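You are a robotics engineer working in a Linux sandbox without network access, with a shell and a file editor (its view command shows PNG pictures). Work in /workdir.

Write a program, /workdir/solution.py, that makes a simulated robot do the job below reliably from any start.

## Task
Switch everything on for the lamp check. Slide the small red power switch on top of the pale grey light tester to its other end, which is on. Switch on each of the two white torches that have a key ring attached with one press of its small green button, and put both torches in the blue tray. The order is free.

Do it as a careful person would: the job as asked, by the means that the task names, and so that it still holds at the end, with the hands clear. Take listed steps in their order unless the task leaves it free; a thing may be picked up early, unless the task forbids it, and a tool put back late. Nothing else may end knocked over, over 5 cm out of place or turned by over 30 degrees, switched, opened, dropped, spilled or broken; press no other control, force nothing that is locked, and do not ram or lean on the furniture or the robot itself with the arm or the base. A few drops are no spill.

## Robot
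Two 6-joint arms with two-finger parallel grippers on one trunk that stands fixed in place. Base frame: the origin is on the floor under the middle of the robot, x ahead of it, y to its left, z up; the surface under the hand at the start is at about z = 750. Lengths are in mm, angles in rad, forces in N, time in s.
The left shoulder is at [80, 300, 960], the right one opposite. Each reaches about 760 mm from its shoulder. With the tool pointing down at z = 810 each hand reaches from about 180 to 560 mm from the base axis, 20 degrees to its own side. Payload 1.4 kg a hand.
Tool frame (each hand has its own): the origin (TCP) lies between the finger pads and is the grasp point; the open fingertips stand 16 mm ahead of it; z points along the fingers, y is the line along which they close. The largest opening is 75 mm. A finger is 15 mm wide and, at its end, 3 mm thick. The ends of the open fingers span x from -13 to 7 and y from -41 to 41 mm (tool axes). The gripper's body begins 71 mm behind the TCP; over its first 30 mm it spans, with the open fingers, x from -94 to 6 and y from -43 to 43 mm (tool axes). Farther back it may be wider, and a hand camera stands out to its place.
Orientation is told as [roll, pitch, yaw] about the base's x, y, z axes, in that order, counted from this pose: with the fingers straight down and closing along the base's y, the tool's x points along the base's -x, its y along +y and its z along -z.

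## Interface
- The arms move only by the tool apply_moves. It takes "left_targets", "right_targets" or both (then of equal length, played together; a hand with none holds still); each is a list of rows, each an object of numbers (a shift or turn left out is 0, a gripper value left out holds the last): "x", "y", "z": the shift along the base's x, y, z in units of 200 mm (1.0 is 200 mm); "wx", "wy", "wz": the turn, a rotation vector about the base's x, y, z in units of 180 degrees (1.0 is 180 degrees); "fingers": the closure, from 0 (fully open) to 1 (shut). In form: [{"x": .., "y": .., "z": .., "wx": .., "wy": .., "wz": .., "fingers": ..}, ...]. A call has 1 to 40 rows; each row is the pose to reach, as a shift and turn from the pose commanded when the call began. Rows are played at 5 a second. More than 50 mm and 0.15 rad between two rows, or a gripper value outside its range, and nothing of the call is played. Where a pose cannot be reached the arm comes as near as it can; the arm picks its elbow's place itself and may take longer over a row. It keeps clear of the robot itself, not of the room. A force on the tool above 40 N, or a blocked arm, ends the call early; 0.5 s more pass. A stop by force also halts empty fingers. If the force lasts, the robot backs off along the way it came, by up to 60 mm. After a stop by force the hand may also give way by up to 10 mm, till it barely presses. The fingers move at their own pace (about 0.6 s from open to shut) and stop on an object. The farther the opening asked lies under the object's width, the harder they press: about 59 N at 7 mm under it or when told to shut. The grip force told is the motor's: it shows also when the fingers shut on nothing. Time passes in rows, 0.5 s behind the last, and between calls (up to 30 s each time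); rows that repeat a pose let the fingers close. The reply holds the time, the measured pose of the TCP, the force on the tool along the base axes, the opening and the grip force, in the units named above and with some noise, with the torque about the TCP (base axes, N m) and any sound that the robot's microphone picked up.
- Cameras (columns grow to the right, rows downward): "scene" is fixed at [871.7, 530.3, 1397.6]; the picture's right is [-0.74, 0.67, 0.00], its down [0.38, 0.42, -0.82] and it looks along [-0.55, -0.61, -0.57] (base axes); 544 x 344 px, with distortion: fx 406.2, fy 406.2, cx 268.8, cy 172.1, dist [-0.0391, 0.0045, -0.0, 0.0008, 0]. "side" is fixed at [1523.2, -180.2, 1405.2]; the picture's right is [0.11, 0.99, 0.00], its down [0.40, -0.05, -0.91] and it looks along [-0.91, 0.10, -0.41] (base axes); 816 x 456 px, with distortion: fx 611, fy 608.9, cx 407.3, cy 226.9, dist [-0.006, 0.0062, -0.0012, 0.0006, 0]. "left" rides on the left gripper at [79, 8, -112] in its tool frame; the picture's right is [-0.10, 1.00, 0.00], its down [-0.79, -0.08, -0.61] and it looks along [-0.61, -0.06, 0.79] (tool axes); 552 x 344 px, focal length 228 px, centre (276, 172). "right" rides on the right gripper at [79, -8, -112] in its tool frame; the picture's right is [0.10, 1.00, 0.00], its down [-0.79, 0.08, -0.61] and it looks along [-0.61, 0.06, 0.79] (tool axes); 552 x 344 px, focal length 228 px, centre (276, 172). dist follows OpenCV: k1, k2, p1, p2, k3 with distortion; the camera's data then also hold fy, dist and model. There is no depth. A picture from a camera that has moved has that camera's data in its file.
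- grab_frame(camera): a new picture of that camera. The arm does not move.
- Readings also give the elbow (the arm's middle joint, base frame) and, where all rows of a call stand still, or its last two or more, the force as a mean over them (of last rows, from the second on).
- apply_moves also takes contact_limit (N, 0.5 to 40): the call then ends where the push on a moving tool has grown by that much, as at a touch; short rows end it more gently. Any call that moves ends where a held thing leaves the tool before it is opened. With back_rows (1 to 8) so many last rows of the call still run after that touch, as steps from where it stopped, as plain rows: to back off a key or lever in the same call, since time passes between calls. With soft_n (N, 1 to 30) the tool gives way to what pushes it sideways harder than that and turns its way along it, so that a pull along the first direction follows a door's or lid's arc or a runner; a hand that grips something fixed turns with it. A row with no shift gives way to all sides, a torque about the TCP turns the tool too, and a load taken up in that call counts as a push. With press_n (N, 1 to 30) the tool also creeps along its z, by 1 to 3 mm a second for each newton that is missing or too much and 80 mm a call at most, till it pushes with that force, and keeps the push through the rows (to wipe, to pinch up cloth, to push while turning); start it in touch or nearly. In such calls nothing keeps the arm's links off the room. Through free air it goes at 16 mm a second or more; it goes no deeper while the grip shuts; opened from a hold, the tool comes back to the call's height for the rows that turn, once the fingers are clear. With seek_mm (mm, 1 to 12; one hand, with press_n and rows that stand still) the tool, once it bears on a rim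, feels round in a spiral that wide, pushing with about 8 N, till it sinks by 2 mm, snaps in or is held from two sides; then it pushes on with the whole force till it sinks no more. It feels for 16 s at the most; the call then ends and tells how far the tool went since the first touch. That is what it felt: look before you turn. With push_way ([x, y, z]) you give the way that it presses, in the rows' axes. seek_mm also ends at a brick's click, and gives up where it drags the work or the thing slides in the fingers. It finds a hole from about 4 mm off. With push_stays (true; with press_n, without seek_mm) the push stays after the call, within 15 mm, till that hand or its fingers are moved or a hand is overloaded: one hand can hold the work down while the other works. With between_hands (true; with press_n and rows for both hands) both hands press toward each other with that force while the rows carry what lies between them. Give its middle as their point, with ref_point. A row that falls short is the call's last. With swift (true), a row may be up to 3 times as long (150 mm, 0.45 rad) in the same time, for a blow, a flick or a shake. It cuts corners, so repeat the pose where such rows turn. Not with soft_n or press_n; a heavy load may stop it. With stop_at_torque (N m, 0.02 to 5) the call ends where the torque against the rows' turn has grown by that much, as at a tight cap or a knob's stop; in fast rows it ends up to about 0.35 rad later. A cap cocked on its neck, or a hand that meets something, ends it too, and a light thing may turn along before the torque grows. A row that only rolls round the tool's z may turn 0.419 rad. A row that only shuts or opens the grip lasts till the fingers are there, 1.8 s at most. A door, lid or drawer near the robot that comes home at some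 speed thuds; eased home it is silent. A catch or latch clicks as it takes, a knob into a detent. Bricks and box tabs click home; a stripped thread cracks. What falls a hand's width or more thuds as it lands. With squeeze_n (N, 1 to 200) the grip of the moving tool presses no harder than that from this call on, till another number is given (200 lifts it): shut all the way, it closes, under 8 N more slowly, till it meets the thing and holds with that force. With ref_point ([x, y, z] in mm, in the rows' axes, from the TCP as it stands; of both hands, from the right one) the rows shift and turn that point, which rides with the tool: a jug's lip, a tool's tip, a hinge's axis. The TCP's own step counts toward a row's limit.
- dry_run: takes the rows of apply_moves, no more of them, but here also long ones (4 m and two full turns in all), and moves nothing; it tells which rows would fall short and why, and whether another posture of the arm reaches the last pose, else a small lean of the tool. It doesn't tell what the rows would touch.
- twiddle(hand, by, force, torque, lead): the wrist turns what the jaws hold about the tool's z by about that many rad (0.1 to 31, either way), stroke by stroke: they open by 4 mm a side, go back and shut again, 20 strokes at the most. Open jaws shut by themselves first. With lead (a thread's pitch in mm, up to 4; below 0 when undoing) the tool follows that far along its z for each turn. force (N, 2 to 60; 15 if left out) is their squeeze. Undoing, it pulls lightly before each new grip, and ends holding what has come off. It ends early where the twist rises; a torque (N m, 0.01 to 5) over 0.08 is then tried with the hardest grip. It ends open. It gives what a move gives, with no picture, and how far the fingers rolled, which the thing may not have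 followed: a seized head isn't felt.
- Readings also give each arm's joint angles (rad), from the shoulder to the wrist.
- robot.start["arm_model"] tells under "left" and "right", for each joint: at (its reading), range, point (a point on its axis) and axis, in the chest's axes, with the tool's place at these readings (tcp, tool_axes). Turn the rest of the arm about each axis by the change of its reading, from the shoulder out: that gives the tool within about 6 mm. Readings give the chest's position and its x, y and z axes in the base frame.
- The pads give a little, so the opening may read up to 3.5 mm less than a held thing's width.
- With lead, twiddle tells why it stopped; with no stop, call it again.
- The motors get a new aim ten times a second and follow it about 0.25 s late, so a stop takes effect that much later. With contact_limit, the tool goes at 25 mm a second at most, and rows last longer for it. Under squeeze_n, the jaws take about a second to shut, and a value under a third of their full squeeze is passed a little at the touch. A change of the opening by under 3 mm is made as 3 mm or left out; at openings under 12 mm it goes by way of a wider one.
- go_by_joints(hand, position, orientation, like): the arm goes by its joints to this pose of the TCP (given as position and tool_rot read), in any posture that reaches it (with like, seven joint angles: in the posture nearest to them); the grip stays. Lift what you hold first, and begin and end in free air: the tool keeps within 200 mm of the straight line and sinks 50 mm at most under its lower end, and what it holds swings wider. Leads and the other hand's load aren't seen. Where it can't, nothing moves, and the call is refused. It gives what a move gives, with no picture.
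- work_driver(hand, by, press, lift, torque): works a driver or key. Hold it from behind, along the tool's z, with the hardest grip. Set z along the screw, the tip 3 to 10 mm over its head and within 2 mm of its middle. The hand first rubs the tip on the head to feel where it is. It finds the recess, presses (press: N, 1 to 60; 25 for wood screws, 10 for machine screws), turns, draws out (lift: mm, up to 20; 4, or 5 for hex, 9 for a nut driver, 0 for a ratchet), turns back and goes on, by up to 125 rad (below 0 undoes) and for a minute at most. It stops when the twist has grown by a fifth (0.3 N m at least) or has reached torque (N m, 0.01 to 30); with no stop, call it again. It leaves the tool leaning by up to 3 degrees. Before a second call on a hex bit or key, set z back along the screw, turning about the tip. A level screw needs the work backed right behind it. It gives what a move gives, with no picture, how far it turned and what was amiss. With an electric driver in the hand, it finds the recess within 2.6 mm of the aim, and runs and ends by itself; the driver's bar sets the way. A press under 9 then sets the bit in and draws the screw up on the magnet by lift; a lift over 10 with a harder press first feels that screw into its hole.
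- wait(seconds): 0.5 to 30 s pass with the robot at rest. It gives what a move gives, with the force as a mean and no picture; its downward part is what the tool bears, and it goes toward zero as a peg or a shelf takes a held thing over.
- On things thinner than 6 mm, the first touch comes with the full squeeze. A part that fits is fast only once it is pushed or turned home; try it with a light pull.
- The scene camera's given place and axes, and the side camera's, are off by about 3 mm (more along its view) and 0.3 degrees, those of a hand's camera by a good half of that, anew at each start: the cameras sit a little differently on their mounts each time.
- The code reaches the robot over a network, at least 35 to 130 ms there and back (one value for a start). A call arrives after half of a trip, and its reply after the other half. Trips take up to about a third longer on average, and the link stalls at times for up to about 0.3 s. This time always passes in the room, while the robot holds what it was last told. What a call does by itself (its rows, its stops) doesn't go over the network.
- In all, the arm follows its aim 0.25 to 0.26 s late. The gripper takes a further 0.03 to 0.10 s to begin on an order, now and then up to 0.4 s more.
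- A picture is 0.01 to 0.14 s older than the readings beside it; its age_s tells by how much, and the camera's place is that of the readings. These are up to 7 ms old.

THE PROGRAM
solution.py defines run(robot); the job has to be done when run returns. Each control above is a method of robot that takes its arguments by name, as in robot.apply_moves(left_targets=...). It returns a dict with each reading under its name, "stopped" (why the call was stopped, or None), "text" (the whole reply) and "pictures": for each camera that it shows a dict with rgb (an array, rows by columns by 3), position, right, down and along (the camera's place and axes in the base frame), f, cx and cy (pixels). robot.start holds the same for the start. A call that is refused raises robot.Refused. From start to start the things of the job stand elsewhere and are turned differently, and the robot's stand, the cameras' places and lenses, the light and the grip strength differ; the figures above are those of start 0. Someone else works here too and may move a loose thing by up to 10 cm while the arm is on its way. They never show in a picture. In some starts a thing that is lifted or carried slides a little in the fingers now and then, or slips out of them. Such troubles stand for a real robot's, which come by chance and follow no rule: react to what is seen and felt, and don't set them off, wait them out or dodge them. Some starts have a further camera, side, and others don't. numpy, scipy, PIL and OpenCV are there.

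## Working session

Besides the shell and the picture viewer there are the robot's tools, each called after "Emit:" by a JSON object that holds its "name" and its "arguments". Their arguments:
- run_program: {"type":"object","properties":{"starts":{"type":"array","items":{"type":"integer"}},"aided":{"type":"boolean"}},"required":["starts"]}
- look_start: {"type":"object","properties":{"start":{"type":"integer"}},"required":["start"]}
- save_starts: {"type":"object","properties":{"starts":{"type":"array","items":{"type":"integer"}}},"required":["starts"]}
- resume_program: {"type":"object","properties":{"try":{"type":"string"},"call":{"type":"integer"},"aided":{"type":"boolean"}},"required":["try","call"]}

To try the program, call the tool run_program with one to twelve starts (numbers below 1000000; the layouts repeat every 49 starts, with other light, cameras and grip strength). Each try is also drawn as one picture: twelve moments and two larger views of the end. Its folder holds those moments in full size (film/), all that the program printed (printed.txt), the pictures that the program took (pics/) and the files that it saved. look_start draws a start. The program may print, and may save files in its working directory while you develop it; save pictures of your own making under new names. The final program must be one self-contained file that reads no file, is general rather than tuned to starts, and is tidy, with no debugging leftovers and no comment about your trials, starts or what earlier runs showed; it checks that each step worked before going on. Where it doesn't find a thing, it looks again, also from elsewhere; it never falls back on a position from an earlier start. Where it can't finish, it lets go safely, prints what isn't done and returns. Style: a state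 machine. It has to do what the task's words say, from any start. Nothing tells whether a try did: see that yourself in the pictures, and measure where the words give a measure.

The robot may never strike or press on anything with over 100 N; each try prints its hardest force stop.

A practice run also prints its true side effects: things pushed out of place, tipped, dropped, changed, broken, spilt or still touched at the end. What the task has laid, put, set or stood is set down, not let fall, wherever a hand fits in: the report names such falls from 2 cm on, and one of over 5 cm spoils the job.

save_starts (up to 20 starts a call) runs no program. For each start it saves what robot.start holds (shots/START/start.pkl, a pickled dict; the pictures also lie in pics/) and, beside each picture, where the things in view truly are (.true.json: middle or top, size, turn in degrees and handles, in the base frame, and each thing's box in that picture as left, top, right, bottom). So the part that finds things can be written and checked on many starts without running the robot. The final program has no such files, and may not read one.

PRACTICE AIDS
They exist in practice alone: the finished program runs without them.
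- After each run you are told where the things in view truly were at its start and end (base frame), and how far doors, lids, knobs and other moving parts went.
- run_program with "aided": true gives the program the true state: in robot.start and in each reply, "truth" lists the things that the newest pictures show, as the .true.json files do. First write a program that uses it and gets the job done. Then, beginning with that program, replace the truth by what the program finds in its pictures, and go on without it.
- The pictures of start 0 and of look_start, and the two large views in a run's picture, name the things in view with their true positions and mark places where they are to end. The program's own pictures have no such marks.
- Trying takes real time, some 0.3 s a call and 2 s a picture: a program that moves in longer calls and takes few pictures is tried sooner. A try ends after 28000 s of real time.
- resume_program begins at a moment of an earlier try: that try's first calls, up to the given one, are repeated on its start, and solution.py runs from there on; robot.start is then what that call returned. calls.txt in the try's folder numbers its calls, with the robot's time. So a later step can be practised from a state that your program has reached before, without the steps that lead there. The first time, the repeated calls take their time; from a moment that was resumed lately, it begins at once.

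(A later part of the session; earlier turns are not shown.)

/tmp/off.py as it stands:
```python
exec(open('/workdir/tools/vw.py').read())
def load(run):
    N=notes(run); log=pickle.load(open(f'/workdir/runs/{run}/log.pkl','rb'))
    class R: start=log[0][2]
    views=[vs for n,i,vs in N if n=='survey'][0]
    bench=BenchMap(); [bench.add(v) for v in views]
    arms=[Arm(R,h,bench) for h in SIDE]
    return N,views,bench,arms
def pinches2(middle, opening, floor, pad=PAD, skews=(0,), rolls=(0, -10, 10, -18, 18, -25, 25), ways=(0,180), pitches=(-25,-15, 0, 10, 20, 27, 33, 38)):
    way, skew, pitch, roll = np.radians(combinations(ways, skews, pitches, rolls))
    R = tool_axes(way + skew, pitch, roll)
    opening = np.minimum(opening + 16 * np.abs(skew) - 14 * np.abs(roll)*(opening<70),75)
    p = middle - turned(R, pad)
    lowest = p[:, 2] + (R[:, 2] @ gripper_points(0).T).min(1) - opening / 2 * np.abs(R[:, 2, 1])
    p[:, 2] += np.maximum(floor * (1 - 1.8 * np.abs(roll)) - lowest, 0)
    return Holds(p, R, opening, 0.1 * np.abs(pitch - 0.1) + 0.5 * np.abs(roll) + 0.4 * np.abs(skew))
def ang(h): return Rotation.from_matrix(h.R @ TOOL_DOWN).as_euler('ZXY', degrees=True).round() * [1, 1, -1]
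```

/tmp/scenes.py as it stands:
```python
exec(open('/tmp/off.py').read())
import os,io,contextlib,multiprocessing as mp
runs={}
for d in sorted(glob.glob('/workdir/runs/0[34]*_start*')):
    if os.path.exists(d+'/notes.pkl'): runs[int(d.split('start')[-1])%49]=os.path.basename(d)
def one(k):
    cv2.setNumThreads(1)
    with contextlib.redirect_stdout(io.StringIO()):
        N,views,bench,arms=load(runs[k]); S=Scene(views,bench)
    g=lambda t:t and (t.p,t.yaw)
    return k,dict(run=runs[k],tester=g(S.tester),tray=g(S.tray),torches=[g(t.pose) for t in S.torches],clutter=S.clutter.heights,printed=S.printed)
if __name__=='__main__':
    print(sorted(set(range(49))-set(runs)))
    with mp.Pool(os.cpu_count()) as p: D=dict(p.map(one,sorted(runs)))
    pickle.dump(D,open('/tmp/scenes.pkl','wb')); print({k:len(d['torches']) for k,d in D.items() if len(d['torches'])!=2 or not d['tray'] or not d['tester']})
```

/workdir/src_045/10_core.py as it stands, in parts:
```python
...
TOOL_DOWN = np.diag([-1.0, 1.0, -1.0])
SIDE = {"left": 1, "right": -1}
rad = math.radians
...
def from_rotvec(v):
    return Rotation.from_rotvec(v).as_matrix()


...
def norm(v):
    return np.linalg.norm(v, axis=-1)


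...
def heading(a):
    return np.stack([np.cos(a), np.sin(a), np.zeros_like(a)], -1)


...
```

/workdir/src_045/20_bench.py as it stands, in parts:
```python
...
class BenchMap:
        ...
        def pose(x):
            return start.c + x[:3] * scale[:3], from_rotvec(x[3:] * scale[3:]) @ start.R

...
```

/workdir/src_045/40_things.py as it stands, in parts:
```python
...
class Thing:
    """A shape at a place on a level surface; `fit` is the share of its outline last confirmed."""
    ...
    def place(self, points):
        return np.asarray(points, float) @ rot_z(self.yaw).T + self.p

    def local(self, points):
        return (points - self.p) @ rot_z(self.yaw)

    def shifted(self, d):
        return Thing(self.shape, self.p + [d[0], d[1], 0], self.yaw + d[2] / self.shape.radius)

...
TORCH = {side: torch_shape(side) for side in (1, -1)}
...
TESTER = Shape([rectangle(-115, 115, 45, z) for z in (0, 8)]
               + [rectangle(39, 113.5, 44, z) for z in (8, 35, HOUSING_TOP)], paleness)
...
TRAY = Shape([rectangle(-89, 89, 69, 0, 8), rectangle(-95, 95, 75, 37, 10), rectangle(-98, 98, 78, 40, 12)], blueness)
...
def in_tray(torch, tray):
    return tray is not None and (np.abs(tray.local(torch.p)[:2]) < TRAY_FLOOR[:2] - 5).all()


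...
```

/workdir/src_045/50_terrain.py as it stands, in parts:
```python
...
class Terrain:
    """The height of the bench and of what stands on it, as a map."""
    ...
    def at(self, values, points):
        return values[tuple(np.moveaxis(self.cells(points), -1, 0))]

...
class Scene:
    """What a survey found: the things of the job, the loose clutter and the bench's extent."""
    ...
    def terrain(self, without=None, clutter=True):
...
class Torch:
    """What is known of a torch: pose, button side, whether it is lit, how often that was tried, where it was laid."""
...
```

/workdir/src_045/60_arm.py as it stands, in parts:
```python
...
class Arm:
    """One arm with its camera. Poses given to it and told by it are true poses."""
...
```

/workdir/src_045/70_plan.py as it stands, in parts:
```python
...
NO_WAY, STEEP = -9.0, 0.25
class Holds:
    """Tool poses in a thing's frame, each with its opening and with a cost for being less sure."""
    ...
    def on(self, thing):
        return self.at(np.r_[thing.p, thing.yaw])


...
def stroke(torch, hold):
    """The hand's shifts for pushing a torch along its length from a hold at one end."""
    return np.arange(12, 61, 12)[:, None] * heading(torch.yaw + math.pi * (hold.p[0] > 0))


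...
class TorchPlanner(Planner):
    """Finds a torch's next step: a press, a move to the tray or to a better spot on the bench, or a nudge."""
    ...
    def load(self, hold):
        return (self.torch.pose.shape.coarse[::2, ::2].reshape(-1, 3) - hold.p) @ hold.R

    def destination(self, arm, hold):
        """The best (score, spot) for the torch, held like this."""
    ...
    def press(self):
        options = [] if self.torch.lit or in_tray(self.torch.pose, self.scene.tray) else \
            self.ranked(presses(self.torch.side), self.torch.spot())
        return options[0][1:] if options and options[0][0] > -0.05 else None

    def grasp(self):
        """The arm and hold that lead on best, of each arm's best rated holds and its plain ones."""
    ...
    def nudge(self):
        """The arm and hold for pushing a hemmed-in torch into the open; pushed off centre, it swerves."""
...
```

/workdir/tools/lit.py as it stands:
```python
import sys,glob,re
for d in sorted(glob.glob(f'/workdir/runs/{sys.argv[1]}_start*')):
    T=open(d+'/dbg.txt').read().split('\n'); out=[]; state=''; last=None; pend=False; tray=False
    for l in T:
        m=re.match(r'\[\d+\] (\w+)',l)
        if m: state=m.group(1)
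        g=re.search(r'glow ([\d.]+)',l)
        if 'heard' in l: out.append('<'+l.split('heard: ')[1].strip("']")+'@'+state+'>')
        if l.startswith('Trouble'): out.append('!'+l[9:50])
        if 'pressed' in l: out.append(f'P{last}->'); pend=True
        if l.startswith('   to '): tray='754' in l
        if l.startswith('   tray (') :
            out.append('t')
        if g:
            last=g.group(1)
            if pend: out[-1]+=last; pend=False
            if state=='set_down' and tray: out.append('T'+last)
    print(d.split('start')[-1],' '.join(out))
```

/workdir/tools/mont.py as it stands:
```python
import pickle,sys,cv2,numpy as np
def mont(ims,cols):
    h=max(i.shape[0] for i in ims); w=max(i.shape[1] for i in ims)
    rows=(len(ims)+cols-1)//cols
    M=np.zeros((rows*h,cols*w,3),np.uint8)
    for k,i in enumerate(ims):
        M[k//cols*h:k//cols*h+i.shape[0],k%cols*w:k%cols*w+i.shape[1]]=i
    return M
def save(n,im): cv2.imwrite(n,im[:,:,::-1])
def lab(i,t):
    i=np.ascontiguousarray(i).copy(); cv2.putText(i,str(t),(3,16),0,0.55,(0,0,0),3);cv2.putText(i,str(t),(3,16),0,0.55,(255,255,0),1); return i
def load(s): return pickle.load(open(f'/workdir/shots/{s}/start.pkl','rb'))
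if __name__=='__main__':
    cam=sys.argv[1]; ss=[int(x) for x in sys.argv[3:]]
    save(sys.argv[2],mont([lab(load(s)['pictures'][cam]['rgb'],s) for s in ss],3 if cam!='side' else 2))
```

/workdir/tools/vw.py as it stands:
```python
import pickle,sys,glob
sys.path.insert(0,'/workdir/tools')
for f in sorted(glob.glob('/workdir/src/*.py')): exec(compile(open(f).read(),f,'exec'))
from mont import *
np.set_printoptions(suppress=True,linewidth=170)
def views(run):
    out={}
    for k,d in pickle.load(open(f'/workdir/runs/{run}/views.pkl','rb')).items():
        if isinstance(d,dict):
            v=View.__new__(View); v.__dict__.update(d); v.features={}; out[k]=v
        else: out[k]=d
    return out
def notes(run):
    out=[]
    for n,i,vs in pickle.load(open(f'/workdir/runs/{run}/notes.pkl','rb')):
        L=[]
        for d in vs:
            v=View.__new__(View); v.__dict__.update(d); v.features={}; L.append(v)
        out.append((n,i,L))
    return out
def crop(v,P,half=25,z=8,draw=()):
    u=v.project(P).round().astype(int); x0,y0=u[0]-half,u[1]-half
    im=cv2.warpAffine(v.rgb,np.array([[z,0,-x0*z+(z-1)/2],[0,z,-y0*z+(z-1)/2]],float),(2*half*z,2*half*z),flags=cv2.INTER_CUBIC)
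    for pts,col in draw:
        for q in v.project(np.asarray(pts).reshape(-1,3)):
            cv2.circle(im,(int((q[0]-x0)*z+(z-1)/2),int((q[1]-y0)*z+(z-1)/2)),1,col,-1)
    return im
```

Emit:
{"name": "run_program", "arguments": {"starts": [268,276,277,278,279,282,283,284]}}

```text
start 268: the program ran to its end; ended at 302 s after 211 calls; force stops 0; side effects: none; picture: runs/045_start268/film.png
truly, at the start (base frame, mm): tester power slider middle [497.0, 221.0, 817.0], slid to 0.0 (shut 0.0, open 10.0); torch middle [363.0, 41.0, 762.0], turned -111.0 degrees; blue parts tray middle [297.0, -144.0, 770.0], turned 116.0 degrees; torch middle [553.0, 147.0, 763.0], turned 158.0 degrees; light tester middle [440.0, 250.0, 781.0], turned -90.0 degrees; press ram middle [640.0, 470.0, 910.0], slid to -0.0 (shut 0.0, open 52.0); mating upper half middle [620.0, 137.0, 757.0], turned 42.0 degrees; press lever middle [589.0, 512.0, 1002.0], turned to -0.0 degrees (shut 0.0, open 100.0); hair tie middle [717.0, -362.0, 811.0], turned 90.0 degrees; lower shell middle [635.0, 99.0, 757.0], turned 71.0 degrees; tuck box lid middle [720.0, -370.0, 804.0], turned to -0.0 degrees (shut 0.0, open 150.0); index card middle [560.0, -570.0, 751.0], turned 90.0 degrees; tuck box middle [717.0, -370.0, 777.0], turned 90.0 degrees; mating upper half middle [699.0, 135.0, 755.0], turned 161.0 degrees; mating upper half middle [680.0, 93.0, 757.0], turned -166.0 degrees; light module middle [634.0, 39.0, 757.0], turned -131.0 degrees
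truly, at the end (base frame, mm): tester power slider middle [507.0, 221.0, 817.0], slid to 10.0 (shut 0.0, open 10.0); torch button middle [324.0, -141.0, 767.0], slid to -0.0 (shut 0.0, open 1.0); torch middle [331.0, -130.0, 766.0], turned -67.0 degrees; blue parts tray middle [297.0, -144.0, 770.0], turned 116.0 degrees; torch middle [264.0, -158.0, 767.0], turned 113.0 degrees; light tester middle [440.0, 250.0, 781.0], turned -90.0 degrees; press ram middle [640.0, 470.0, 910.0], slid to -0.0 (shut 0.0, open 52.0); mating upper half middle [620.0, 137.0, 757.0], turned 42.0 degrees; press lever middle [589.0, 512.0, 1002.0], turned to -0.0 degrees (shut 0.0, open 100.0); hair tie middle [717.0, -362.0, 811.0], turned 90.0 degrees; lower shell middle [635.0, 99.0, 757.0], turned 71.0 degrees; tuck box lid middle [720.0, -370.0, 804.0], turned to -0.0 degrees (shut 0.0, open 150.0); index card middle [560.0, -570.0, 751.0], turned 90.0 degrees; tuck box middle [717.0, -370.0, 777.0], turned 90.0 degrees; mating upper half middle [699.0, 135.0, 755.0], turned 161.0 degrees; mating upper half middle [680.0, 93.0, 757.0], turned -166.0 degrees
truly, parts that move: tester power slider slides from 0 (shut) to 10 (open) mm: 0 at the start, 0 to 10 on the way, 10 at the end; press ram slides from 0 (shut) to 52 (open) mm: -0 at the start, -0 to -0 on the way, -0 at the end; press lever turns from 0 (shut) to 100 (open) degrees: -0 at the start, -0 to -0 on the way, -0 at the end; tuck box lid turns from 0 (shut) to 150 (open) degrees: -0 at the start, -0 to -0 on the way, -0 at the end; screwdriver direction slider slides from 0 (shut) to 7 (open) mm: 0 at the start, 0 to 0 on the way, 0 at the end; torch button slides from 0 (shut) to 1 (open) mm: -0 at the start, -0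 to -0 on the way, -0 at the end
Done.

start 276: the program ran to its end; ended at 332 s after 242 calls; force stops 0; side effects: none; picture: runs/045_start276/film.png
truly, at the start (base frame, mm): tester power slider middle [547.0, 271.0, 817.0], slid to 0.0 (shut 0.0, open 10.0); torch button middle [352.0, 70.0, 764.0], slid to -0.0 (shut 0.0, open 1.0); torch middle [347.0, 58.0, 762.0], turned 122.0 degrees; blue parts tray middle [449.0, -225.0, 770.0], turned 63.0 degrees; torch middle [577.0, 87.0, 762.0], turned 47.0 degrees; light tester middle [490.0, 300.0, 781.0], turned -90.0 degrees; mating upper half middle [670.0, 188.0, 757.0], turned 41.0 degrees; index card middle [610.0, -520.0, 751.0], turned 90.0 degrees; microfibre cloth middle [398.0, -613.0, 753.0], its own corners [[506.0, -715.0, 753.0], [501.0, -511.0, 753.0], [295.0, -515.0, 753.0], [300.0, -719.0, 754.0]], 100% lying open; lower shell middle [685.0, 149.0, 757.0], turned 71.0 degrees; press ram middle [690.0, 520.0, 910.0], slid to -0.0 (shut 0.0, open 52.0); hair tie middle [767.0, -312.0, 811.0], turned 90.0 degrees; light module middle [684.0, 89.0, 757.0], turned -131.0 degrees; tuck box lid middle [770.0, -320.0, 804.0], turned to -0.0 degrees (shut 0.0, open 150.0); tuck box middle [767.0, -320.0, 777.0], turned 90.0 degrees; mating upper half middle [730.0, 143.0, 757.0], turned -166.0 degrees
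truly, at the end (base frame, mm): tester power slider middle [557.0, 271.0, 817.0], slid to 10.0 (shut 0.0, open 10.0); torch middle [422.0, -209.0, 767.0], turned 64.0 degrees; blue parts tray middle [449.0, -225.0, 770.0], turned 63.0 degrees; torch middle [482.0, -243.0, 766.0], turned -27.0 degrees; light tester middle [490.0, 300.0, 781.0], turned -90.0 degrees; mating upper half middle [670.0, 188.0, 757.0], turned 41.0 degrees; index card middle [610.0, -520.0, 751.0], turned 90.0 degrees; microfibre cloth middle [398.0, -613.0, 753.0], its own corners [[506.0, -715.0, 753.0], [501.0, -511.0, 753.0], [295.0, -515.0, 753.0], [300.0, -719.0, 754.0]], 100% lying open; lower shell middle [685.0, 149.0, 757.0], turned 71.0 degrees; hair tie middle [767.0, -312.0, 811.0], turned 90.0 degrees; light module middle [684.0, 89.0, 757.0], turned -131.0 degrees; tuck box lid middle [770.0, -320.0, 804.0], turned to -0.0 degrees (shut 0.0, open 150.0); tuck box middle [767.0, -320.0, 777.0], turned 90.0 degrees; mating upper half middle [730.0, 143.0, 757.0], turned -166.0 degrees; mating upper half middle [749.0, 185.0, 755.0], turned 161.0 degrees; light module middle [681.0, 30.0, 755.0], turned -96.0 degrees
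truly, parts that move: tester power slider slides from 0 (shut) to 10 (open) mm: 0 at the start, 0 to 10 on the way, 10 at the end; torch button slides from 0 (shut) to 1 (open) mm: -0 at the start, -0 to -0 on the way, -0 at the end; press ram slides from 0 (shut) to 52 (open) mm: -0 at the start, -0 to -0 on the way, -0 at the end; tuck box lid turns from 0 (shut) to 150 (open) degrees: -0 at the start, -0 to -0 on the way, -0 at the end
Done.

start 277: the program ran to its end; ended at 395 s after 265 calls; force stops 0; side effects: none; picture: runs/045_start277/film.png
truly, at the start (base frame, mm): tester power slider middle [597.0, 221.0, 817.0], slid to 0.0 (shut 0.0, open 10.0); torch middle [511.0, 7.0, 762.0], turned -61.0 degrees; blue parts tray middle [541.0, -352.0, 770.0], turned 15.0 degrees; torch middle [661.0, 107.0, 762.0], turned 48.0 degrees; light tester middle [540.0, 250.0, 781.0], turned -90.0 degrees; press lever middle [689.0, 512.0, 1002.0], turned to -0.0 degrees (shut 0.0, open 100.0); press ram middle [740.0, 470.0, 910.0], slid to -0.0 (shut 0.0, open 52.0); mating upper half middle [720.0, 138.0, 757.0], turned 41.0 degrees; microfibre cloth middle [448.0, -663.0, 753.0], its own corners [[556.0, -765.0, 753.0], [551.0, -561.0, 753.0], [345.0, -565.0, 753.0], [350.0, -769.0, 754.0]], 100% lying open; index card middle [660.0, -570.0, 751.0], turned 90.0 degrees; lower shell middle [735.0, 99.0, 757.0], turned 71.0 degrees; hair tie middle [817.0, -362.0, 811.0], turned 90.0 degrees; screw jar middle [610.0, 660.0, 780.0], turned 90.0 degrees; tuck box lid middle [820.0, -370.0, 804.0], turned to -0.0 degrees (shut 0.0, open 150.0); steel parts dish middle [450.0, 720.0, 767.0], turned 90.0 degrees; tuck box middle [817.0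, -370.0, 777.0], turned 90.0 degrees
truly, at the end (base frame, mm): tester power slider middle [607.0, 221.0, 817.0], slid to 10.0 (shut 0.0, open 10.0); torch middle [536.0, -316.0, 766.0], turned 104.0 degrees; blue parts tray middle [541.0, -352.0, 770.0], turned 15.0 degrees; torch middle [529.0, -392.0, 766.0], turned -75.0 degrees; light tester middle [540.0, 250.0, 781.0], turned -90.0 degrees; press lever middle [689.0, 512.0, 1002.0], turned to -0.0 degrees (shut 0.0, open 100.0); press ram middle [740.0, 470.0, 910.0], slid to -0.0 (shut 0.0, open 52.0); mating upper half middle [720.0, 138.0, 757.0], turned 41.0 degrees; microfibre cloth middle [448.0, -663.0, 753.0], its own corners [[556.0, -765.0, 753.0], [551.0, -561.0, 753.0], [345.0, -565.0, 753.0], [350.0, -769.0, 754.0]], 100% lying open; index card middle [660.0, -570.0, 751.0], turned 90.0 degrees; lower shell middle [735.0, 99.0, 757.0], turned 71.0 degrees; hair tie middle [817.0, -362.0, 811.0], turned 90.0 degrees; screw jar middle [610.0, 660.0, 780.0], turned 90.0 degrees; tuck box lid middle [820.0, -370.0, 804.0], turned to -0.0 degrees (shut 0.0, open 150.0); steel parts dish middle [450.0, 720.0, 767.0], turned 90.0 degrees; tuck box middle [817.0, -370.0, 777.0], turned 90.0 degrees
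truly, parts that move: tester power slider slides from 0 (shut) to 10 (open) mm: 0 at the start, 0 to 10 on the way, 10 at the end; press lever turns from 0 (shut) to 100 (open) degrees: -0 at the start, -0 to -0 on the way, -0 at the end; press ram slides from 0 (shut) to 52 (open) mm: -0 at the start, -0 to -0 on the way, -0 at the end; tuck box lid turns from 0 (shut) to 150 (open) degrees: -0 at the start, -0 to -0 on the way, -0 at the end; screwdriver direction slider slides from 0 (shut) to 7 (open) mm: 0 at the start, 0 to 0 on the way, 0 at the end; torch button slides from 0 (shut) to 1 (open) mm: -0 at the start, -0 to -0 on the way, -0 at the end
Done.

start 278: the program ran to its end; ended at 290 s after 202 calls; force stops 0; side effects: none; picture: runs/045_start278/film.png
truly, at the start (base frame, mm): tester power slider middle [497.0, 271.0, 817.0], slid to 0.0 (shut 0.0, open 10.0); torch middle [443.0, 1.0, 762.0], turned -37.0 degrees; blue parts tray middle [290.0, -161.0, 770.0], turned 90.0 degrees; torch middle [559.0, -32.0, 762.0], turned -24.0 degrees; light tester middle [440.0, 300.0, 781.0], turned -90.0 degrees; mating upper half middle [620.0, 188.0, 757.0], turned 41.0 degrees; index card middle [560.0, -520.0, 751.0], turned 90.0 degrees; lower shell middle [635.0, 149.0, 757.0], turned 71.0 degrees; press ram middle [640.0, 520.0, 910.0], slid to -0.0 (shut 0.0, open 52.0); hair tie middle [717.0, -312.0, 811.0], turned 90.0 degrees; tuck box lid middle [720.0, -320.0, 804.0], turned to -0.0 degrees (shut 0.0, open 150.0); microfibre cloth middle [348.0, -613.0, 753.0], its own corners [[456.0, -715.0, 753.0], [451.0, -511.0, 753.0], [245.0, -515.0, 753.0], [250.0, -719.0, 754.0]], 100% lying open; light module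 middle [634.0, 89.0, 757.0], turned -131.0 degrees; tuck box middle [717.0, -320.0, 777.0], turned 90.0 degrees; press lever middle [589.0, 562.0, 1002.0], turned to -0.0 degrees (shut 0.0, open 100.0); mating upper half middle [699.0, 185.0, 755.0], turned 161.0 degrees
truly, at the end (base frame, mm): tester power slider middle [507.0, 271.0, 817.0], slid to 10.0 (shut 0.0, open 10.0); torch button middle [317.0, -171.0, 769.0], slid to -0.0 (shut 0.0, open 1.0); torch middle [326.0, -162.0, 767.0], turned -76.0 degrees; blue parts tray middle [290.0, -161.0, 770.0], turned 90.0 degrees; torch middle [254.0, -162.0, 766.0], turned 120.0 degrees; light tester middle [440.0, 300.0, 781.0], turned -90.0 degrees; mating upper half middle [620.0, 188.0, 757.0], turned 41.0 degrees; index card middle [560.0, -520.0, 751.0], turned 90.0 degrees; lower shell middle [635.0, 149.0, 757.0], turned 71.0 degrees; press ram middle [640.0, 520.0, 910.0], slid to -0.0 (shut 0.0, open 52.0); hair tie middle [717.0, -312.0, 811.0], turned 90.0 degrees; microfibre cloth middle [348.0, -613.0, 753.0], its own corners [[456.0, -715.0, 753.0], [451.0, -511.0, 753.0], [245.0, -515.0, 753.0], [250.0, -719.0, 754.0]], 100% lying open; tuck box lid middle [720.0, -320.0, 804.0], turned to -0.0 degrees (shut 0.0, open 150.0); light module middle [634.0, 89.0, 757.0], turned -131.0 degrees; press lever middle [589.0, 562.0, 1002.0], turned to -0.0 degrees (shut 0.0, open 100.0); mating upper half middle [699.0, 185.0, 755.0], turned 161.0 degrees
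truly, parts that move: tester power slider slides from 0 (shut) to 10 (open) mm: 0 at the start, 0 to 10 on the way, 10 at the end; press ram slides from 0 (shut) to 52 (open) mm: -0 at the start, -0 to -0 on the way, -0 at the end; tuck box lid turns from 0 (shut) to 150 (open) degrees: -0 at the start, -0 to -0 on the way, -0 at the end; press lever turns from 0 (shut) to 100 (open) degrees: -0 at the start, -0 to -0 on the way, -0 at the end; torch button slides from 0 (shut) to 1 (open) mm: -0 at the start, -0 to -0 on the way, -0 at the end
Done.

start 279: the program ran to its end; ended at 350 s after 244 calls; force stops 0; side effects: none; picture: runs/045_start279/film.png
truly, at the start (base frame, mm): tester power slider middle [547.0, 271.0, 817.0], slid to 0.0 (shut 0.0, open 10.0); torch middle [495.0, 129.0, 762.0], turned -120.0 degrees; blue parts tray middle [500.0, -287.0, 770.0], turned 109.0 degrees; torch middle [575.0, -31.0, 762.0], turned -50.0 degrees; light tester middle [490.0, 300.0, 781.0], turned -90.0 degrees; mating upper half middle [670.0, 188.0, 757.0], turned 41.0 degrees; index card middle [610.0, -520.0, 751.0], turned 90.0 degrees; microfibre cloth middle [398.0, -613.0, 753.0], its own corners [[506.0, -715.0, 753.0], [501.0, -511.0, 753.0], [295.0, -515.0, 753.0], [300.0, -719.0, 754.0]], 100% lying open; lower shell middle [685.0, 149.0, 757.0], turned 71.0 degrees; press ram middle [690.0, 520.0, 910.0], slid to -0.0 (shut 0.0, open 52.0); press lever middle [639.0, 562.0, 1002.0], turned to -0.0 degrees (shut 0.0, open 100.0); hair tie middle [767.0, -312.0, 811.0], turned 90.0 degrees; light module middle [684.0, 89.0, 757.0], turned -131.0 degrees; tuck box lid middle [770.0, -320.0, 804.0], turned to -0.0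 degrees (shut 0.0, open 150.0); tuck box middle [767.0, -320.0, 777.0], turned 90.0 degrees; mating upper half middle [730.0, 143.0, 757.0], turned -166.0 degrees
truly, at the end (base frame, mm): tester power slider middle [557.0, 271.0, 817.0], slid to 10.0 (shut 0.0, open 10.0); torch middle [465.0, -301.0, 767.0], turned 108.0 degrees; blue parts tray middle [500.0, -287.0, 770.0], turned 109.0 degrees; torch middle [535.0, -278.0, 767.0], turned -147.0 degrees; light tester middle [490.0, 300.0, 781.0], turned -90.0 degrees; mating upper half middle [670.0, 188.0, 757.0], turned 41.0 degrees; index card middle [610.0, -520.0, 751.0], turned 90.0 degrees; microfibre cloth middle [398.0, -613.0, 753.0], its own corners [[506.0, -715.0, 753.0], [501.0, -511.0, 753.0], [295.0, -515.0, 753.0], [300.0, -719.0, 754.0]], 100% lying open; lower shell middle [685.0, 149.0, 757.0], turned 71.0 degrees; press ram middle [690.0, 520.0, 910.0], slid to -0.0 (shut 0.0, open 52.0); hair tie middle [767.0, -312.0, 811.0], turned 90.0 degrees; press lever middle [639.0, 562.0, 1002.0], turned to -0.0 degrees (shut 0.0, open 100.0); light module middle [684.0, 89.0, 757.0], turned -131.0 degrees; tuck box lid middle [770.0, -320.0, 804.0], turned to -0.0 degrees (shut 0.0, open 150.0); tuck box middle [767.0, -320.0, 777.0], turned 90.0 degrees; mating upper half middle [730.0, 143.0, 757.0], turned -166.0 degrees
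truly, parts that move: tester power slider slides from 0 (shut) to 10 (open) mm: 0 at the start, 0 to 10 on the way, 10 at the end; press ram slides from 0 (shut) to 52 (open) mm: -0 at the start, -0 to -0 on the way, -0 at the end; press lever turns from 0 (shut) to 100 (open) degrees: -0 at the start, -0 to -0 on the way, -0 at the end; tuck box lid turns from 0 (shut) to 150 (open) degrees: -0 at the start, -0 to -0 on the way, -0 at the end; torch button slides from 0 (shut) to 1 (open) mm: -0 at the start, -0 to -0 on the way, -0 at the end
Done.

start 282: the program ran to its end; ended at 348 s after 250 calls; force stops 0; side effects: none; picture: runs/045_start282/film.png
truly, at the start (base frame, mm): tester power slider middle [547.0, 221.0, 817.0], slid to 0.0 (shut 0.0, open 10.0); torch middle [471.0, 61.0, 762.0], turned 151.0 degrees; blue parts tray middle [506.0, -203.0, 770.0], turned -175.0 degrees; torch middle [610.0, 103.0, 762.0], turned -136.0 degrees; light tester middle [490.0, 250.0, 781.0], turned -90.0 degrees; mating upper half middle [670.0, 138.0, 757.0], turned 41.0 degrees; press ram middle [690.0, 470.0, 910.0], slid to -0.0 (shut 0.0, open 52.0); index card middle [610.0, -570.0, 751.0], turned 90.0 degrees; lower shell middle [685.0, 99.0, 757.0], turned 71.0 degrees; hair tie middle [767.0, -362.0, 811.0], turned 90.0 degrees; tuck box lid middle [770.0, -370.0, 804.0], turned to -0.0 degrees (shut 0.0, open 150.0); microfibre cloth middle [398.0, -663.0, 753.0], its own corners [[506.0, -765.0, 753.0], [501.0, -561.0, 753.0], [295.0, -565.0, 753.0], [300.0, -769.0, 754.0]], 100% lying open; tuck box middle [767.0, -370.0, 777.0], turned 90.0 degrees; light module middle [684.0, 39.0, 757.0], turned -131.0 degrees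; mating upper half middle [749.0, 135.0, 755.0], turned 161.0 degrees; mating upper half middle [730.0, 93.0, 757.0], turned -166.0 degrees
truly, at the end (base frame, mm): tester power slider middle [557.0, 221.0, 817.0], slid to 10.0 (shut 0.0, open 10.0); torch middle [506.0, -169.0, 767.0], turned 35.0 degrees; blue parts tray middle [506.0, -203.0, 770.0], turned -175.0 degrees; torch middle [506.0, -238.0, 766.0], turned -70.0 degrees; light tester middle [490.0, 250.0, 781.0], turned -90.0 degrees; mating upper half middle [670.0, 138.0, 757.0], turned 41.0 degrees; press ram middle [690.0, 470.0, 910.0], slid to -0.0 (shut 0.0, open 52.0); lower shell middle [685.0, 99.0, 757.0], turned 71.0 degrees; index card middle [610.0, -570.0, 751.0], turned 90.0 degrees; hair tie middle [767.0, -362.0, 811.0], turned 90.0 degrees; tuck box lid middle [770.0, -370.0, 804.0], turned to -0.0 degrees (shut 0.0, open 150.0); tuck box middle [767.0, -370.0, 777.0], turned 90.0 degrees; microfibre cloth middle [398.0, -663.0, 753.0], its own corners [[506.0, -765.0, 753.0], [501.0, -561.0, 753.0], [295.0, -565.0, 753.0], [300.0, -769.0, 754.0]], 100% lying open; light module middle [684.0, 39.0, 757.0], turned -131.0 degrees; mating upper half middle [749.0, 135.0, 755.0], turned 161.0 degrees; mating upper half middle [730.0, 93.0, 757.0], turned -166.0 degrees
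truly, parts that move: tester power slider slides from 0 (shut) to 10 (open) mm: 0 at the start, 0 to 10 on the way, 10 at the end; press ram slides from 0 (shut) to 52 (open) mm: -0 at the start, -0 to -0 on the way, -0 at the end; tuck box lid turns from 0 (shut) to 150 (open) degrees: -0 at the start, -0 to -0 on the way, -0 at the end; torch button slides from 0 (shut) to 1 (open) mm: -0 at the start, -0 to 0.8 on the way, -0 at the end
Done.

start 283: the program ran to its end; ended at 341 s after 233 calls; force stops 0; side effects: none; picture: runs/045_start283/film.png
truly, at the start (base frame, mm): tester power slider middle [597.0, 221.0, 817.0], slid to 0.0 (shut 0.0, open 10.0); torch middle [510.0, 139.0, 762.0], turned -47.0 degrees; blue parts tray middle [518.0, -340.0, 770.0], turned 126.0 degrees; torch middle [628.0, -69.0, 762.0], turned 159.0 degrees; light tester middle [540.0, 250.0, 781.0], turned -90.0 degrees; press lever middle [689.0, 512.0, 1002.0], turned to -0.0 degrees (shut 0.0, open 100.0); press ram middle [740.0, 470.0, 910.0], slid to -0.0 (shut 0.0, open 52.0); mating upper half middle [720.0, 138.0, 757.0], turned 41.0 degrees; microfibre cloth middle [448.0, -663.0, 753.0], its own corners [[556.0, -765.0, 753.0], [551.0, -561.0, 753.0], [345.0, -565.0, 753.0], [350.0, -769.0, 754.0]], 100% lying open; index card middle [660.0, -570.0, 751.0], turned 90.0 degrees; lower shell middle [735.0, 99.0, 757.0], turned 71.0 degrees; hair tie middle [817.0, -362.0, 811.0], turned 90.0 degrees; tuck box lid middle [820.0, -370.0, 804.0], turned to -0.0 degrees (shut 0.0, open 150.0); screw jar middle [610.0, 660.0, 780.0], turned 90.0 degrees; tuck box middle [817.0, -370.0, 777.0], turned 90.0 degrees; steel parts dish middle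 [450.0, 720.0, 767.0], turned 90.0 degrees
truly, at the end (base frame, mm): tester power slider middle [607.0, 221.0, 817.0], slid to 10.0 (shut 0.0, open 10.0); torch middle [484.0, -359.0, 766.0], turned -84.0 degrees; blue parts tray middle [518.0, -340.0, 770.0], turned 126.0 degrees; torch middle [544.0, -317.0, 766.0], turned 112.0 degrees; light tester middle [540.0, 250.0, 781.0], turned -90.0 degrees; press lever middle [689.0, 512.0, 1002.0], turned to -0.0 degrees (shut 0.0, open 100.0); press ram middle [740.0, 470.0, 910.0], slid to -0.0 (shut 0.0, open 52.0); mating upper half middle [720.0, 138.0, 757.0], turned 41.0 degrees; microfibre cloth middle [448.0, -663.0, 753.0], its own corners [[556.0, -765.0, 753.0], [551.0, -561.0, 753.0], [345.0, -565.0, 753.0], [350.0, -769.0, 754.0]], 100% lying open; index card middle [660.0, -570.0, 751.0], turned 90.0 degrees; lower shell middle [735.0, 99.0, 757.0], turned 71.0 degrees; hair tie middle [817.0, -362.0, 811.0], turned 90.0 degrees; tuck box lid middle [820.0, -370.0, 804.0], turned to -0.0 degrees (shut 0.0, open 150.0); steel parts dish middle [450.0, 720.0, 767.0], turned 90.0 degrees; tuck box middle [817.0, -370.0, 777.0], turned 90.0 degrees; light module middle [734.0, 39.0, 757.0], turned -131.0 degrees
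truly, parts that move: tester power slider slides from 0 (shut) to 10 (open) mm: 0 at the start, 0 to 10 on the way, 10 at the end; press lever turns from 0 (shut) to 100 (open) degrees: -0 at the start, -0 to -0 on the way, -0 at the end; press ram slides from 0 (shut) to 52 (open) mm: -0 at the start, -0 to -0 on the way, -0 at the end; tuck box lid turns from 0 (shut) to 150 (open) degrees: -0 at the start, -0 to -0 on the way, -0 at the end; torch button slides from 0 (shut) to 1 (open) mm: -0 at the start, -0 to -0 on the way, -0 at the end
Done.

start 284: the program ran to its end; ended at 318 s after 219 calls; force stops 0; side effects: none; picture: runs/045_start284/film.png
truly, at the start (base frame, mm): tester power slider middle [547.0, 171.0, 817.0], slid to 0.0 (shut 0.0, open 10.0); torch middle [453.0, -15.0, 762.0], turned -137.0 degrees; blue parts tray middle [428.0, -315.0, 770.0], turned 130.0 degrees; torch middle [577.0, 87.0, 762.0], turned 8.0 degrees; light tester middle [490.0, 200.0, 781.0], turned -90.0 degrees; press lever middle [639.0, 462.0, 1002.0], turned to -0.0 degrees (shut 0.0, open 100.0); press ram middle [690.0, 420.0, 910.0], slid to -0.0 (shut 0.0, open 52.0); screw jar middle [560.0, 610.0, 780.0], turned 90.0 degrees; mating upper half middle [670.0, 88.0, 757.0], turned 41.0 degrees; torch middle [640.0, 570.0, 762.0], turned 159.0 degrees; hair tie middle [767.0, -412.0, 811.0], turned 90.0 degrees; light module middle [681.0, -70.0, 755.0], turned -96.0 degrees; steel parts dish middle [400.0, 670.0, 767.0], turned 90.0 degrees; light module middle [720.0, -109.0, 755.0], turned -80.0 degrees; tuck box lid middle [770.0, -420.0, 804.0], turned to -0.0 degrees (shut 0.0, open 150.0); lower shell middle [685.0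, 49.0, 757.0], turned 71.0 degrees
truly, at the end (base frame, mm): tester power slider middle [557.0, 171.0, 817.0], slid to 10.0 (shut 0.0, open 10.0); torch middle [403.0, -336.0, 766.0], turned 129.0 degrees; blue parts tray middle [428.0, -315.0, 770.0], turned 130.0 degrees; torch middle [452.0, -295.0, 767.0], turned 38.0 degrees; light tester middle [490.0, 200.0, 781.0], turned -90.0 degrees; press lever middle [639.0, 462.0, 1002.0], turned to -0.0 degrees (shut 0.0, open 100.0); press ram middle [690.0, 420.0, 910.0], slid to -0.0 (shut 0.0, open 52.0); mating upper half middle [670.0, 88.0, 757.0], turned 41.0 degrees; screw jar middle [560.0, 610.0, 780.0], turned 90.0 degrees; hair tie middle [767.0, -412.0, 811.0], turned 90.0 degrees; steel parts dish middle [400.0, 670.0, 767.0], turned 90.0 degrees; light module middle [681.0, -70.0, 755.0], turned -96.0 degrees; tuck box lid middle [770.0, -420.0, 804.0], turned to -0.0 degrees (shut 0.0, open 150.0); lower shell middle [685.0, 49.0, 757.0], turned 71.0 degrees; light module middle [720.0, -109.0, 755.0], turned -80.0 degrees; index card middle [610.0, -620.0, 751.0], turned 90.0 degrees
truly, parts that move: tester power slider slides from 0 (shut) to 10 (open) mm: 0 at the start, 0 to 10 on the way, 10 at the end; press lever turns from 0 (shut) to 100 (open) degrees: -0 at the start, -0 to -0 on the way, -0 at the end; press ram slides from 0 (shut) to 52 (open) mm: -0 at the start, -0 to -0 on the way, -0 at the end; tuck box lid turns from 0 (shut) to 150 (open) degrees: -0 at the start, -0 to -0 on the way, -0 at the end; torch button slides from 0 (shut) to 1 (open) mm: -0 at the start, -0 to -0 on the way, -0 at the end
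Done.
```

```bash
cd /workdir; python tools/lit.py 045 | cut -c1-200; sed -i "s/S=Scene(views,bench)/S=Scene(views,bench,[Torch(Thing(TORCH[1],[240,331,750],0))] if k==44 else ())/" /tmp/scenes.py; OMP_NUM_THREADS=1 OPENBLAS_NUM_THREADS=1 timeout 570 python /tmp/scenes.py
cat > tools/plansim.py <<'E'
exec(open('/workdir/tools/vw.py').read())
import multiprocessing as mp,time
D=pickle.load(open('/tmp/scenes.pkl','rb'))
START=load(0)
def ang(h): return (Rotation.from_matrix(h.R @ TOOL_DOWN).as_euler('ZXY', degrees=True).round() * [1, 1, -1]).astype(int).tolist()
def build(k):
    d=D[k]; S=Scene.__new__(Scene)
    S.tester=Thing(TESTER,*d['tester']); S.tray=Thing(TRAY,*d['tray']); S.torches=[Torch(Thing(TORCH[1],*t)) for t in d['torches']]
    S.clutter=Terrain(d['clutter']); S.printed=d['printed']
    class R: start=START
    return S,[Arm(R,h,None) for h in SIDE]
def shake(arm,rng):
    arm.shift=rng.normal(0,4,3); arm.twist=from_rotvec(rng.normal(0,rad(2),3))
def move_tray(S,rng):
    for _ in range(50):
        new=Thing(TRAY,S.tray.p+rng.uniform(50,100)*heading(rng.uniform(0,6.3)),S.tray.yaw+rng.normal(0,0.1))
        pts=new.place(TRAY.rings[2]); old=S.tray; S.tray=None; T=S.terrain(); S.tray=old
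        inside=[t for t in S.torches if not in_tray(t.pose,old)]
        if pts[:,0].min()>205 and new.p[0]<620 and all((np.abs(new.local(t.pose.p))[:2]>[135,115]).any() for t in inside) and (np.abs(S.tester.local(pts))[:,:2]>[120,50]).any(1).all() and T.at(S.printed|(T.heights>750),pts).mean()>0.6:
            S.move_tray(new); return
def sim(job):
    k,seed=job; cv2.setNumThreads(1)
    rng=np.random.default_rng(seed*100+k); S,arms=build(k); log=[]; failed=[]; cur=None
    for t in S.torches: t.pose=t.pose.shifted(rng.normal(0,1,3))
    when=rng.integers(0,4) if seed else -1; moves=0; t0=time.time()
    for step in range(22):
        waiting=[t for t in S.torches if not (t.lit and in_tray(t.pose,S.tray))]
        if not waiting: return k,seed,'ok',moves,log,S.tray.p.round()
        waiting.sort(key=lambda t:(not t.lit,t is not cur,norm(t.pose.p[:2])))
        for t in waiting:
            P=TorchPlanner(S,arms,failed,t); n=S.torches.index(t)
            s=P.press()
            if s: t.lit=True; t.pose=t.pose.shifted([0,0,-1.4]); log.append(f'P{n}{s[0].hand[0]}'); shake(s[0],rng); break
            s=P.grasp()
            if s:
                arm,hold=s; shake(arm,rng); hold=Holds(hold.p+rng.normal(0,0.8,3),hold.R,hold.opening,0.0)
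                if moves==when: move_tray(S,rng); log.append('tray'); when=-1
                sc,spot=TorchPlanner(S,arms,failed,t).destination(arm,hold); moves+=1
                if sc<=NO_WAY: log.append('noplace'); failed.append((arm,hold.on(t.pose)[1])); break
                t.pose=Thing(t.pose.shape,spot[:3],spot[3]); t.stops.append(t.pose); t.pose=t.pose.shifted(rng.normal(0,1,3))
                log.append(f'G{n}{arm.hand[0]}{ang(hold)}>'+('T' if spot[2]>752 else str(spot[:2].astype(int).tolist()))); shake(arm,rng); break
            s=P.nudge()
            if s: t.pose=Thing(t.pose.shape,t.pose.p+0.75*stroke(t.pose,s[1])[-1],t.pose.yaw+rng.normal(0,0.3)); log.append(f'N{n}'); break
        else: return k,seed,'STUCK',moves,log,S.tray.p.round()
        cur=t
    return k,seed,'LOOP',moves,log,S.tray.p.round()
if __name__=='__main__':
    a,b=map(int,sys.argv[1:3]); ks=list(map(int,sys.argv[3:])) or sorted(D)
    with mp.Pool(2) as p:
        for r in p.imap_unordered(sim,[(k,s) for s in range(a,b) for k in ks]): print(*r[:4],r[5][:2],' '.join(r[4]),flush=True)
E
(OMP_NUM_THREADS=1 OPENBLAS_NUM_THREADS=1 nohup python tools/plansim.py 0 8 > /tmp/sim1.txt 2>&1 &) ; sleep 60; cat /tmp/sim1.txt | cut -c1-220
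```

```text
268 <click@press> P1.4->2.8 t T2.8 <click@press> P1.1->2.46 t T1.25
276 <click@press> P1.31->2.56 t T1.98 <click@press> P1.23->2.69 t T1.31
277 <click@press> P1.39->3.08 t T1.09 <click@press> P1.2->2.73 t T2.17
278 <click@press> P0.96->2.21 t T1.97 <click@press> P1.44->2.76 t T1.17
279 <click, click@press> P1.4->2.82 t T0.93 <click@press> P1.35->2.95 t T1.09
282 <click@press> P1.4->2.58 t T2.27 <click@press> P1.42->2.72 t T1.96
283 P1.05->2.42 t T2.02 <click@press> P1.34->2.85 t T1.23
284 <click@press> P1.66->2.87 t T1.12 <click@press> P1.44->3.08 t T1.64
[40, 41, 42, 43, 45, 46, 47]
{}
1 0 ok 3 [359. -96.] P0l G0l[0, 0, 20]>T G1l[180, 0, 27]>[450, 50] P1l G1r[180, 0, 20]>T
0 0 ok 4 [ 382. -272.] G0l[180, 0, 10]>[350, 25] P0l G0r[0, 0, 10]>T G1l[0, 10, 38]>[475, -50] P1r G1r[180, 0, 10]>T
3 0 ok 3 [ 497. -248.] P0l G0r[180, 0, 20]>T G1r[180, 0, 38]>[425, -25] P1l G1r[180, 0, 10]>T
2 0 ok 4 [ 498. -298.] G0l[0, 0, 20]>[450, -75] P0r G0r[180, 0, 10]>T G1r[180, -25, 27]>[475, -100] P1r G1r[180, 0, 20]>T
4 0 ok 4 [ 329. -147.] G1l[0, 18, 10]>[400, 75] P1l G1l[0, 0, 10]>T G0l[0, 0, 20]>[425, 100] P0l G0r[0, 0, 20]>T
5 0 ok 4 [ 457. -327.] G0r[180, 0, 10]>[375, -100] P0r G0r[0, 0, 10]>T G1l[180, 0, 27]>[400, 0] P1l G1r[180, 0, 10]>T
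6 0 ok 4 [ 559. -134.] G0l[180, 0, 10]>[400, 0] P0l G0r[0, 0, 20]>T G1l[180, 10, 27]>[400, -25] P1r G1r[0, 0, 27]>T
7 0 ok 4 [ 563. -257.] G0l[180, 0, 20]>[400, 50] P0l G0r[180, 0, 10]>T G1r[180, -25, 0]>[475, -50] P1r G1r[180, 0, 20]>T
8 0 ok 2 [ 443. -115.] P0r G0r[0, 0, 10]>T P1l G1l[0, 10, 20]>T
9 0 ok 3 [487. -79.] P0l G0l[180, 0, 27]>T G1l[0, 0, 38]>[400, 75] P1l G1r[0, 0, 10]>T
10 0 ok 4 [ 372. -344.] G0r[180, 0, 10]>[375, -125] P0r G0r[180, 0, 10]>T G1r[180, 0, 38]>[450, -75] P1r G1r[180, 0, 10]>T
11 0 ok 4 [ 479. -300.] G1r[180, 0, 33]>[450, 0] P1r G1r[180, -10, 10]>T G0l[0, 10, 38]>[425, 25] P0l G0r[0, 0, 10]>T
13 0 ok 3 [ 442. -291.] P0r G0r[0, 0, 10]>T G1r[0, 0, 27]>[450, -75] P1r G1r[0, 0, 10]>T
12 0 ok 3 [ 437. -306.] P0r G0r[0, 0, 10]>T G1r[180, 0, 10]>[400, -100] P1r G1r[0, 0, 10]>T
15 0 ok 3 [ 369. -316.] P0r G0r[0, 0, 10]>T P1l G1l[0, 0, 10]>[425, 50] G1r[0, 0, 10]>T
14 0 ok 4 [ 544. -307.] G0r[180, 0, 10]>[450, -75] P0r G0r[180, 0, 10]>T G1l[180, 0, 38]>[450, -50] P1r G1r[0, 0, 10]>T
16 0 ok 4 [ 402. -192.] G1l[0, 0, 33]>[400, 25] P1l G1r[0, 0, 10]>T G0r[180, 0, 27]>[400, 25] P0l G0r[180, 0, 20]>T
17 0 ok 4 [ 427. -327.] G0l[180, 0, 10]>[400, 50] P0l G0r[180, 0, 10]>T G1l[-15, 25, 0]>[400, 25] P1l G1r[180, 0, 10]>T
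18 0 ok 4 [ 433. -261.] G0l[180, 0, 20]>[425, 25] P0l G0r[180, 0, 10]>T G1r[0, -10, 33]>[450, -50] P1r G1r[0, 0, 10]>T
19 0 ok 3 [ 454. -297.] P0r G0r[0, 0, 10]>T G1r[0, 0, 27]>[475, -100] P1r G1r[0, 0, 10]>T
20 0 ok 3 [ 377. -264.] P0r G0r[0, 0, 10]>T G1l[0, 0, 33]>[400, 50] P1l G1r[0, 0, 20]>T
21 0 ok 3 [417. -97.] P1l G1l[0, 0, 10]>T G0l[0, -18, 38]>[400, 175] P0l G0l[0, 0, 27]>T
22 0 ok 3 [ 562. -211.] P0l G0r[180, 0, 20]>T G1l[180, 0, 38]>[425, -50] P1r G1r[0, 0, 20]>T
23 0 ok 3 [ 297. -145.] P0l G0l[0, 0, 10]>T G1l[180, 0, 20]>[450, 0] P1l G1r[180, 0, 10]>T
24 0 ok 3 [ 462. -200.] P0l G0r[0, 10, 10]>T G1l[0, 10, 20]>[400, 25] P1r G1r[180, 0, 10]>T
25 0 ok 3 [ 449. -213.] P0l G0r[180, 0, 20]>T G1l[180, 10, 33]>[425, -25] P1r G1r[0, 0, 10]>T
26 0 ok 2 [ 505. -189.] P0r G0r[0, 0, 10]>T P1l G1r[0, 0, 20]>T
27 0 ok 3 [ 587. -218.] P0l G0r[180, 0, 20]>T P1l G1l[0, 0, 10]>[500, 75] G1r[0, 0, 27]>T
28 0 ok 3 [ 493. -180.] P0l G0r[180, 0, 10]>T G1r[0, 0, 27]>[350, -50] P1r G1r[0, 0, 10]>T
29 0 ok 3 [ 466. -291.] P0r G0r[0, 0, 10]>T G1r[180, -10, 38]>[425, 25] P1l G1r[180, 0, 20]>T
30 0 ok 4 [ 421. -171.] G1r[0, 0, 33]>[425, 25] P1l G1r[0, 0, 10]>T G0r[0, -10, 33]>[425, 50] P0l G0r[0, 0, 10]>T
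31 0 ok 3 [ 449. -225.] P0r G0r[0, 0, 10]>T G1l[0, -10, 20]>[350, 125] P1l G1r[0, 0, 10]>T
32 0 ok 4 [ 540. -353.] G0l[0, 0, 20]>[425, -25] P0r G0r[180, 0, 10]>T G1l[0, -25, 27]>[425, 75] P1l G1r[0, 0, 10]>T
33 0 ok 3 [ 290. -160.] P0l G0l[0, 0, 20]>T G1r[0, 0, 33]>[500, -225] P1r G1r[180, 0, -15]>T
34 0 ok 3 [ 501. -288.] P0l G0r[180, 0, 38]>T G1l[0, 0, 33]>[450, -75] P1r G1r[180, 0, 20]>T
```

```bash
cd /workdir; grep -n -B6 -A6 "click, click" runs/045_start279/dbg.txt | cut -c1-170; grep -l "click, click" runs/*/dbg.txt | wc -l;  grep -h "heard" runs/0[2-4]*/dbg.txt | sed 's/.*heard/heard/' | sort | uniq -c; sleep 400; awk '{print $3}' /tmp/sim1.txt | sort | uniq -c; awk '$3!="ok" || $4>5' /tmp/sim1.txt | cut -c1-420
```

```text
54-   sight [495.  129.2 750. ] -119.7 fit 0.96 contrast 0.82 ring 0.58 slot 0.42 glow 1.45 True 78
55-   miss [ 1.5 -2.9 -1.9] [ 0.1  0.6 -0. ]
56-   sight [495.1 129.2 750. ] -119.7 fit 0.96 contrast 0.81 ring 0.64 slot 0.42 glow 1.43 True 85
57-   miss [-0.  -2.3 -1.3] [0.4 0.3 0. ]
58-   sight [495.1 129.2 750. ] -119.7 fit 0.95 contrast 0.81 ring 0.64 slot 0.44 glow 1.4 True 89
59-   miss [ 0.6 -0.7 -0.6] [0.  0.1 0. ]
60:   >> 90 apply_moves ['heard: click, click']
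61-   pressed 28.9 5.8
62-   sight [495.5 129.6 750. ] -122.6 fit 0.97 contrast 0.81 ring 0.69 slot 0.4 glow 2.82 True 92
63-[142] choose
64-   watch (array([0., 1., 0.]), 0.79, 0.89) 0.89
65-   watch (array([-4.,  2.,  0.]), 0.94, 0.85) 0.83
66-   plan pick right [180. -10.  38.] ease 0.15
5
      2 heard: click', 'stopped in row 5 (left hand): the held thing left the tool; the commanded pose is now the measured one']
      2 heard: click', 'stopped in row 5 (right hand): the held thing left the tool; the commanded pose is now the measured one']
      2 heard: click', 'stopped in row 6 (right hand): the held thing left the tool; the commanded pose is now the measured one']
      1 heard: click', 'stopped in row 7 (left hand): the held thing left the tool; the commanded pose is now the measured one']
    221 heard: click']
      1 heard: click, click']
    286 ok
```

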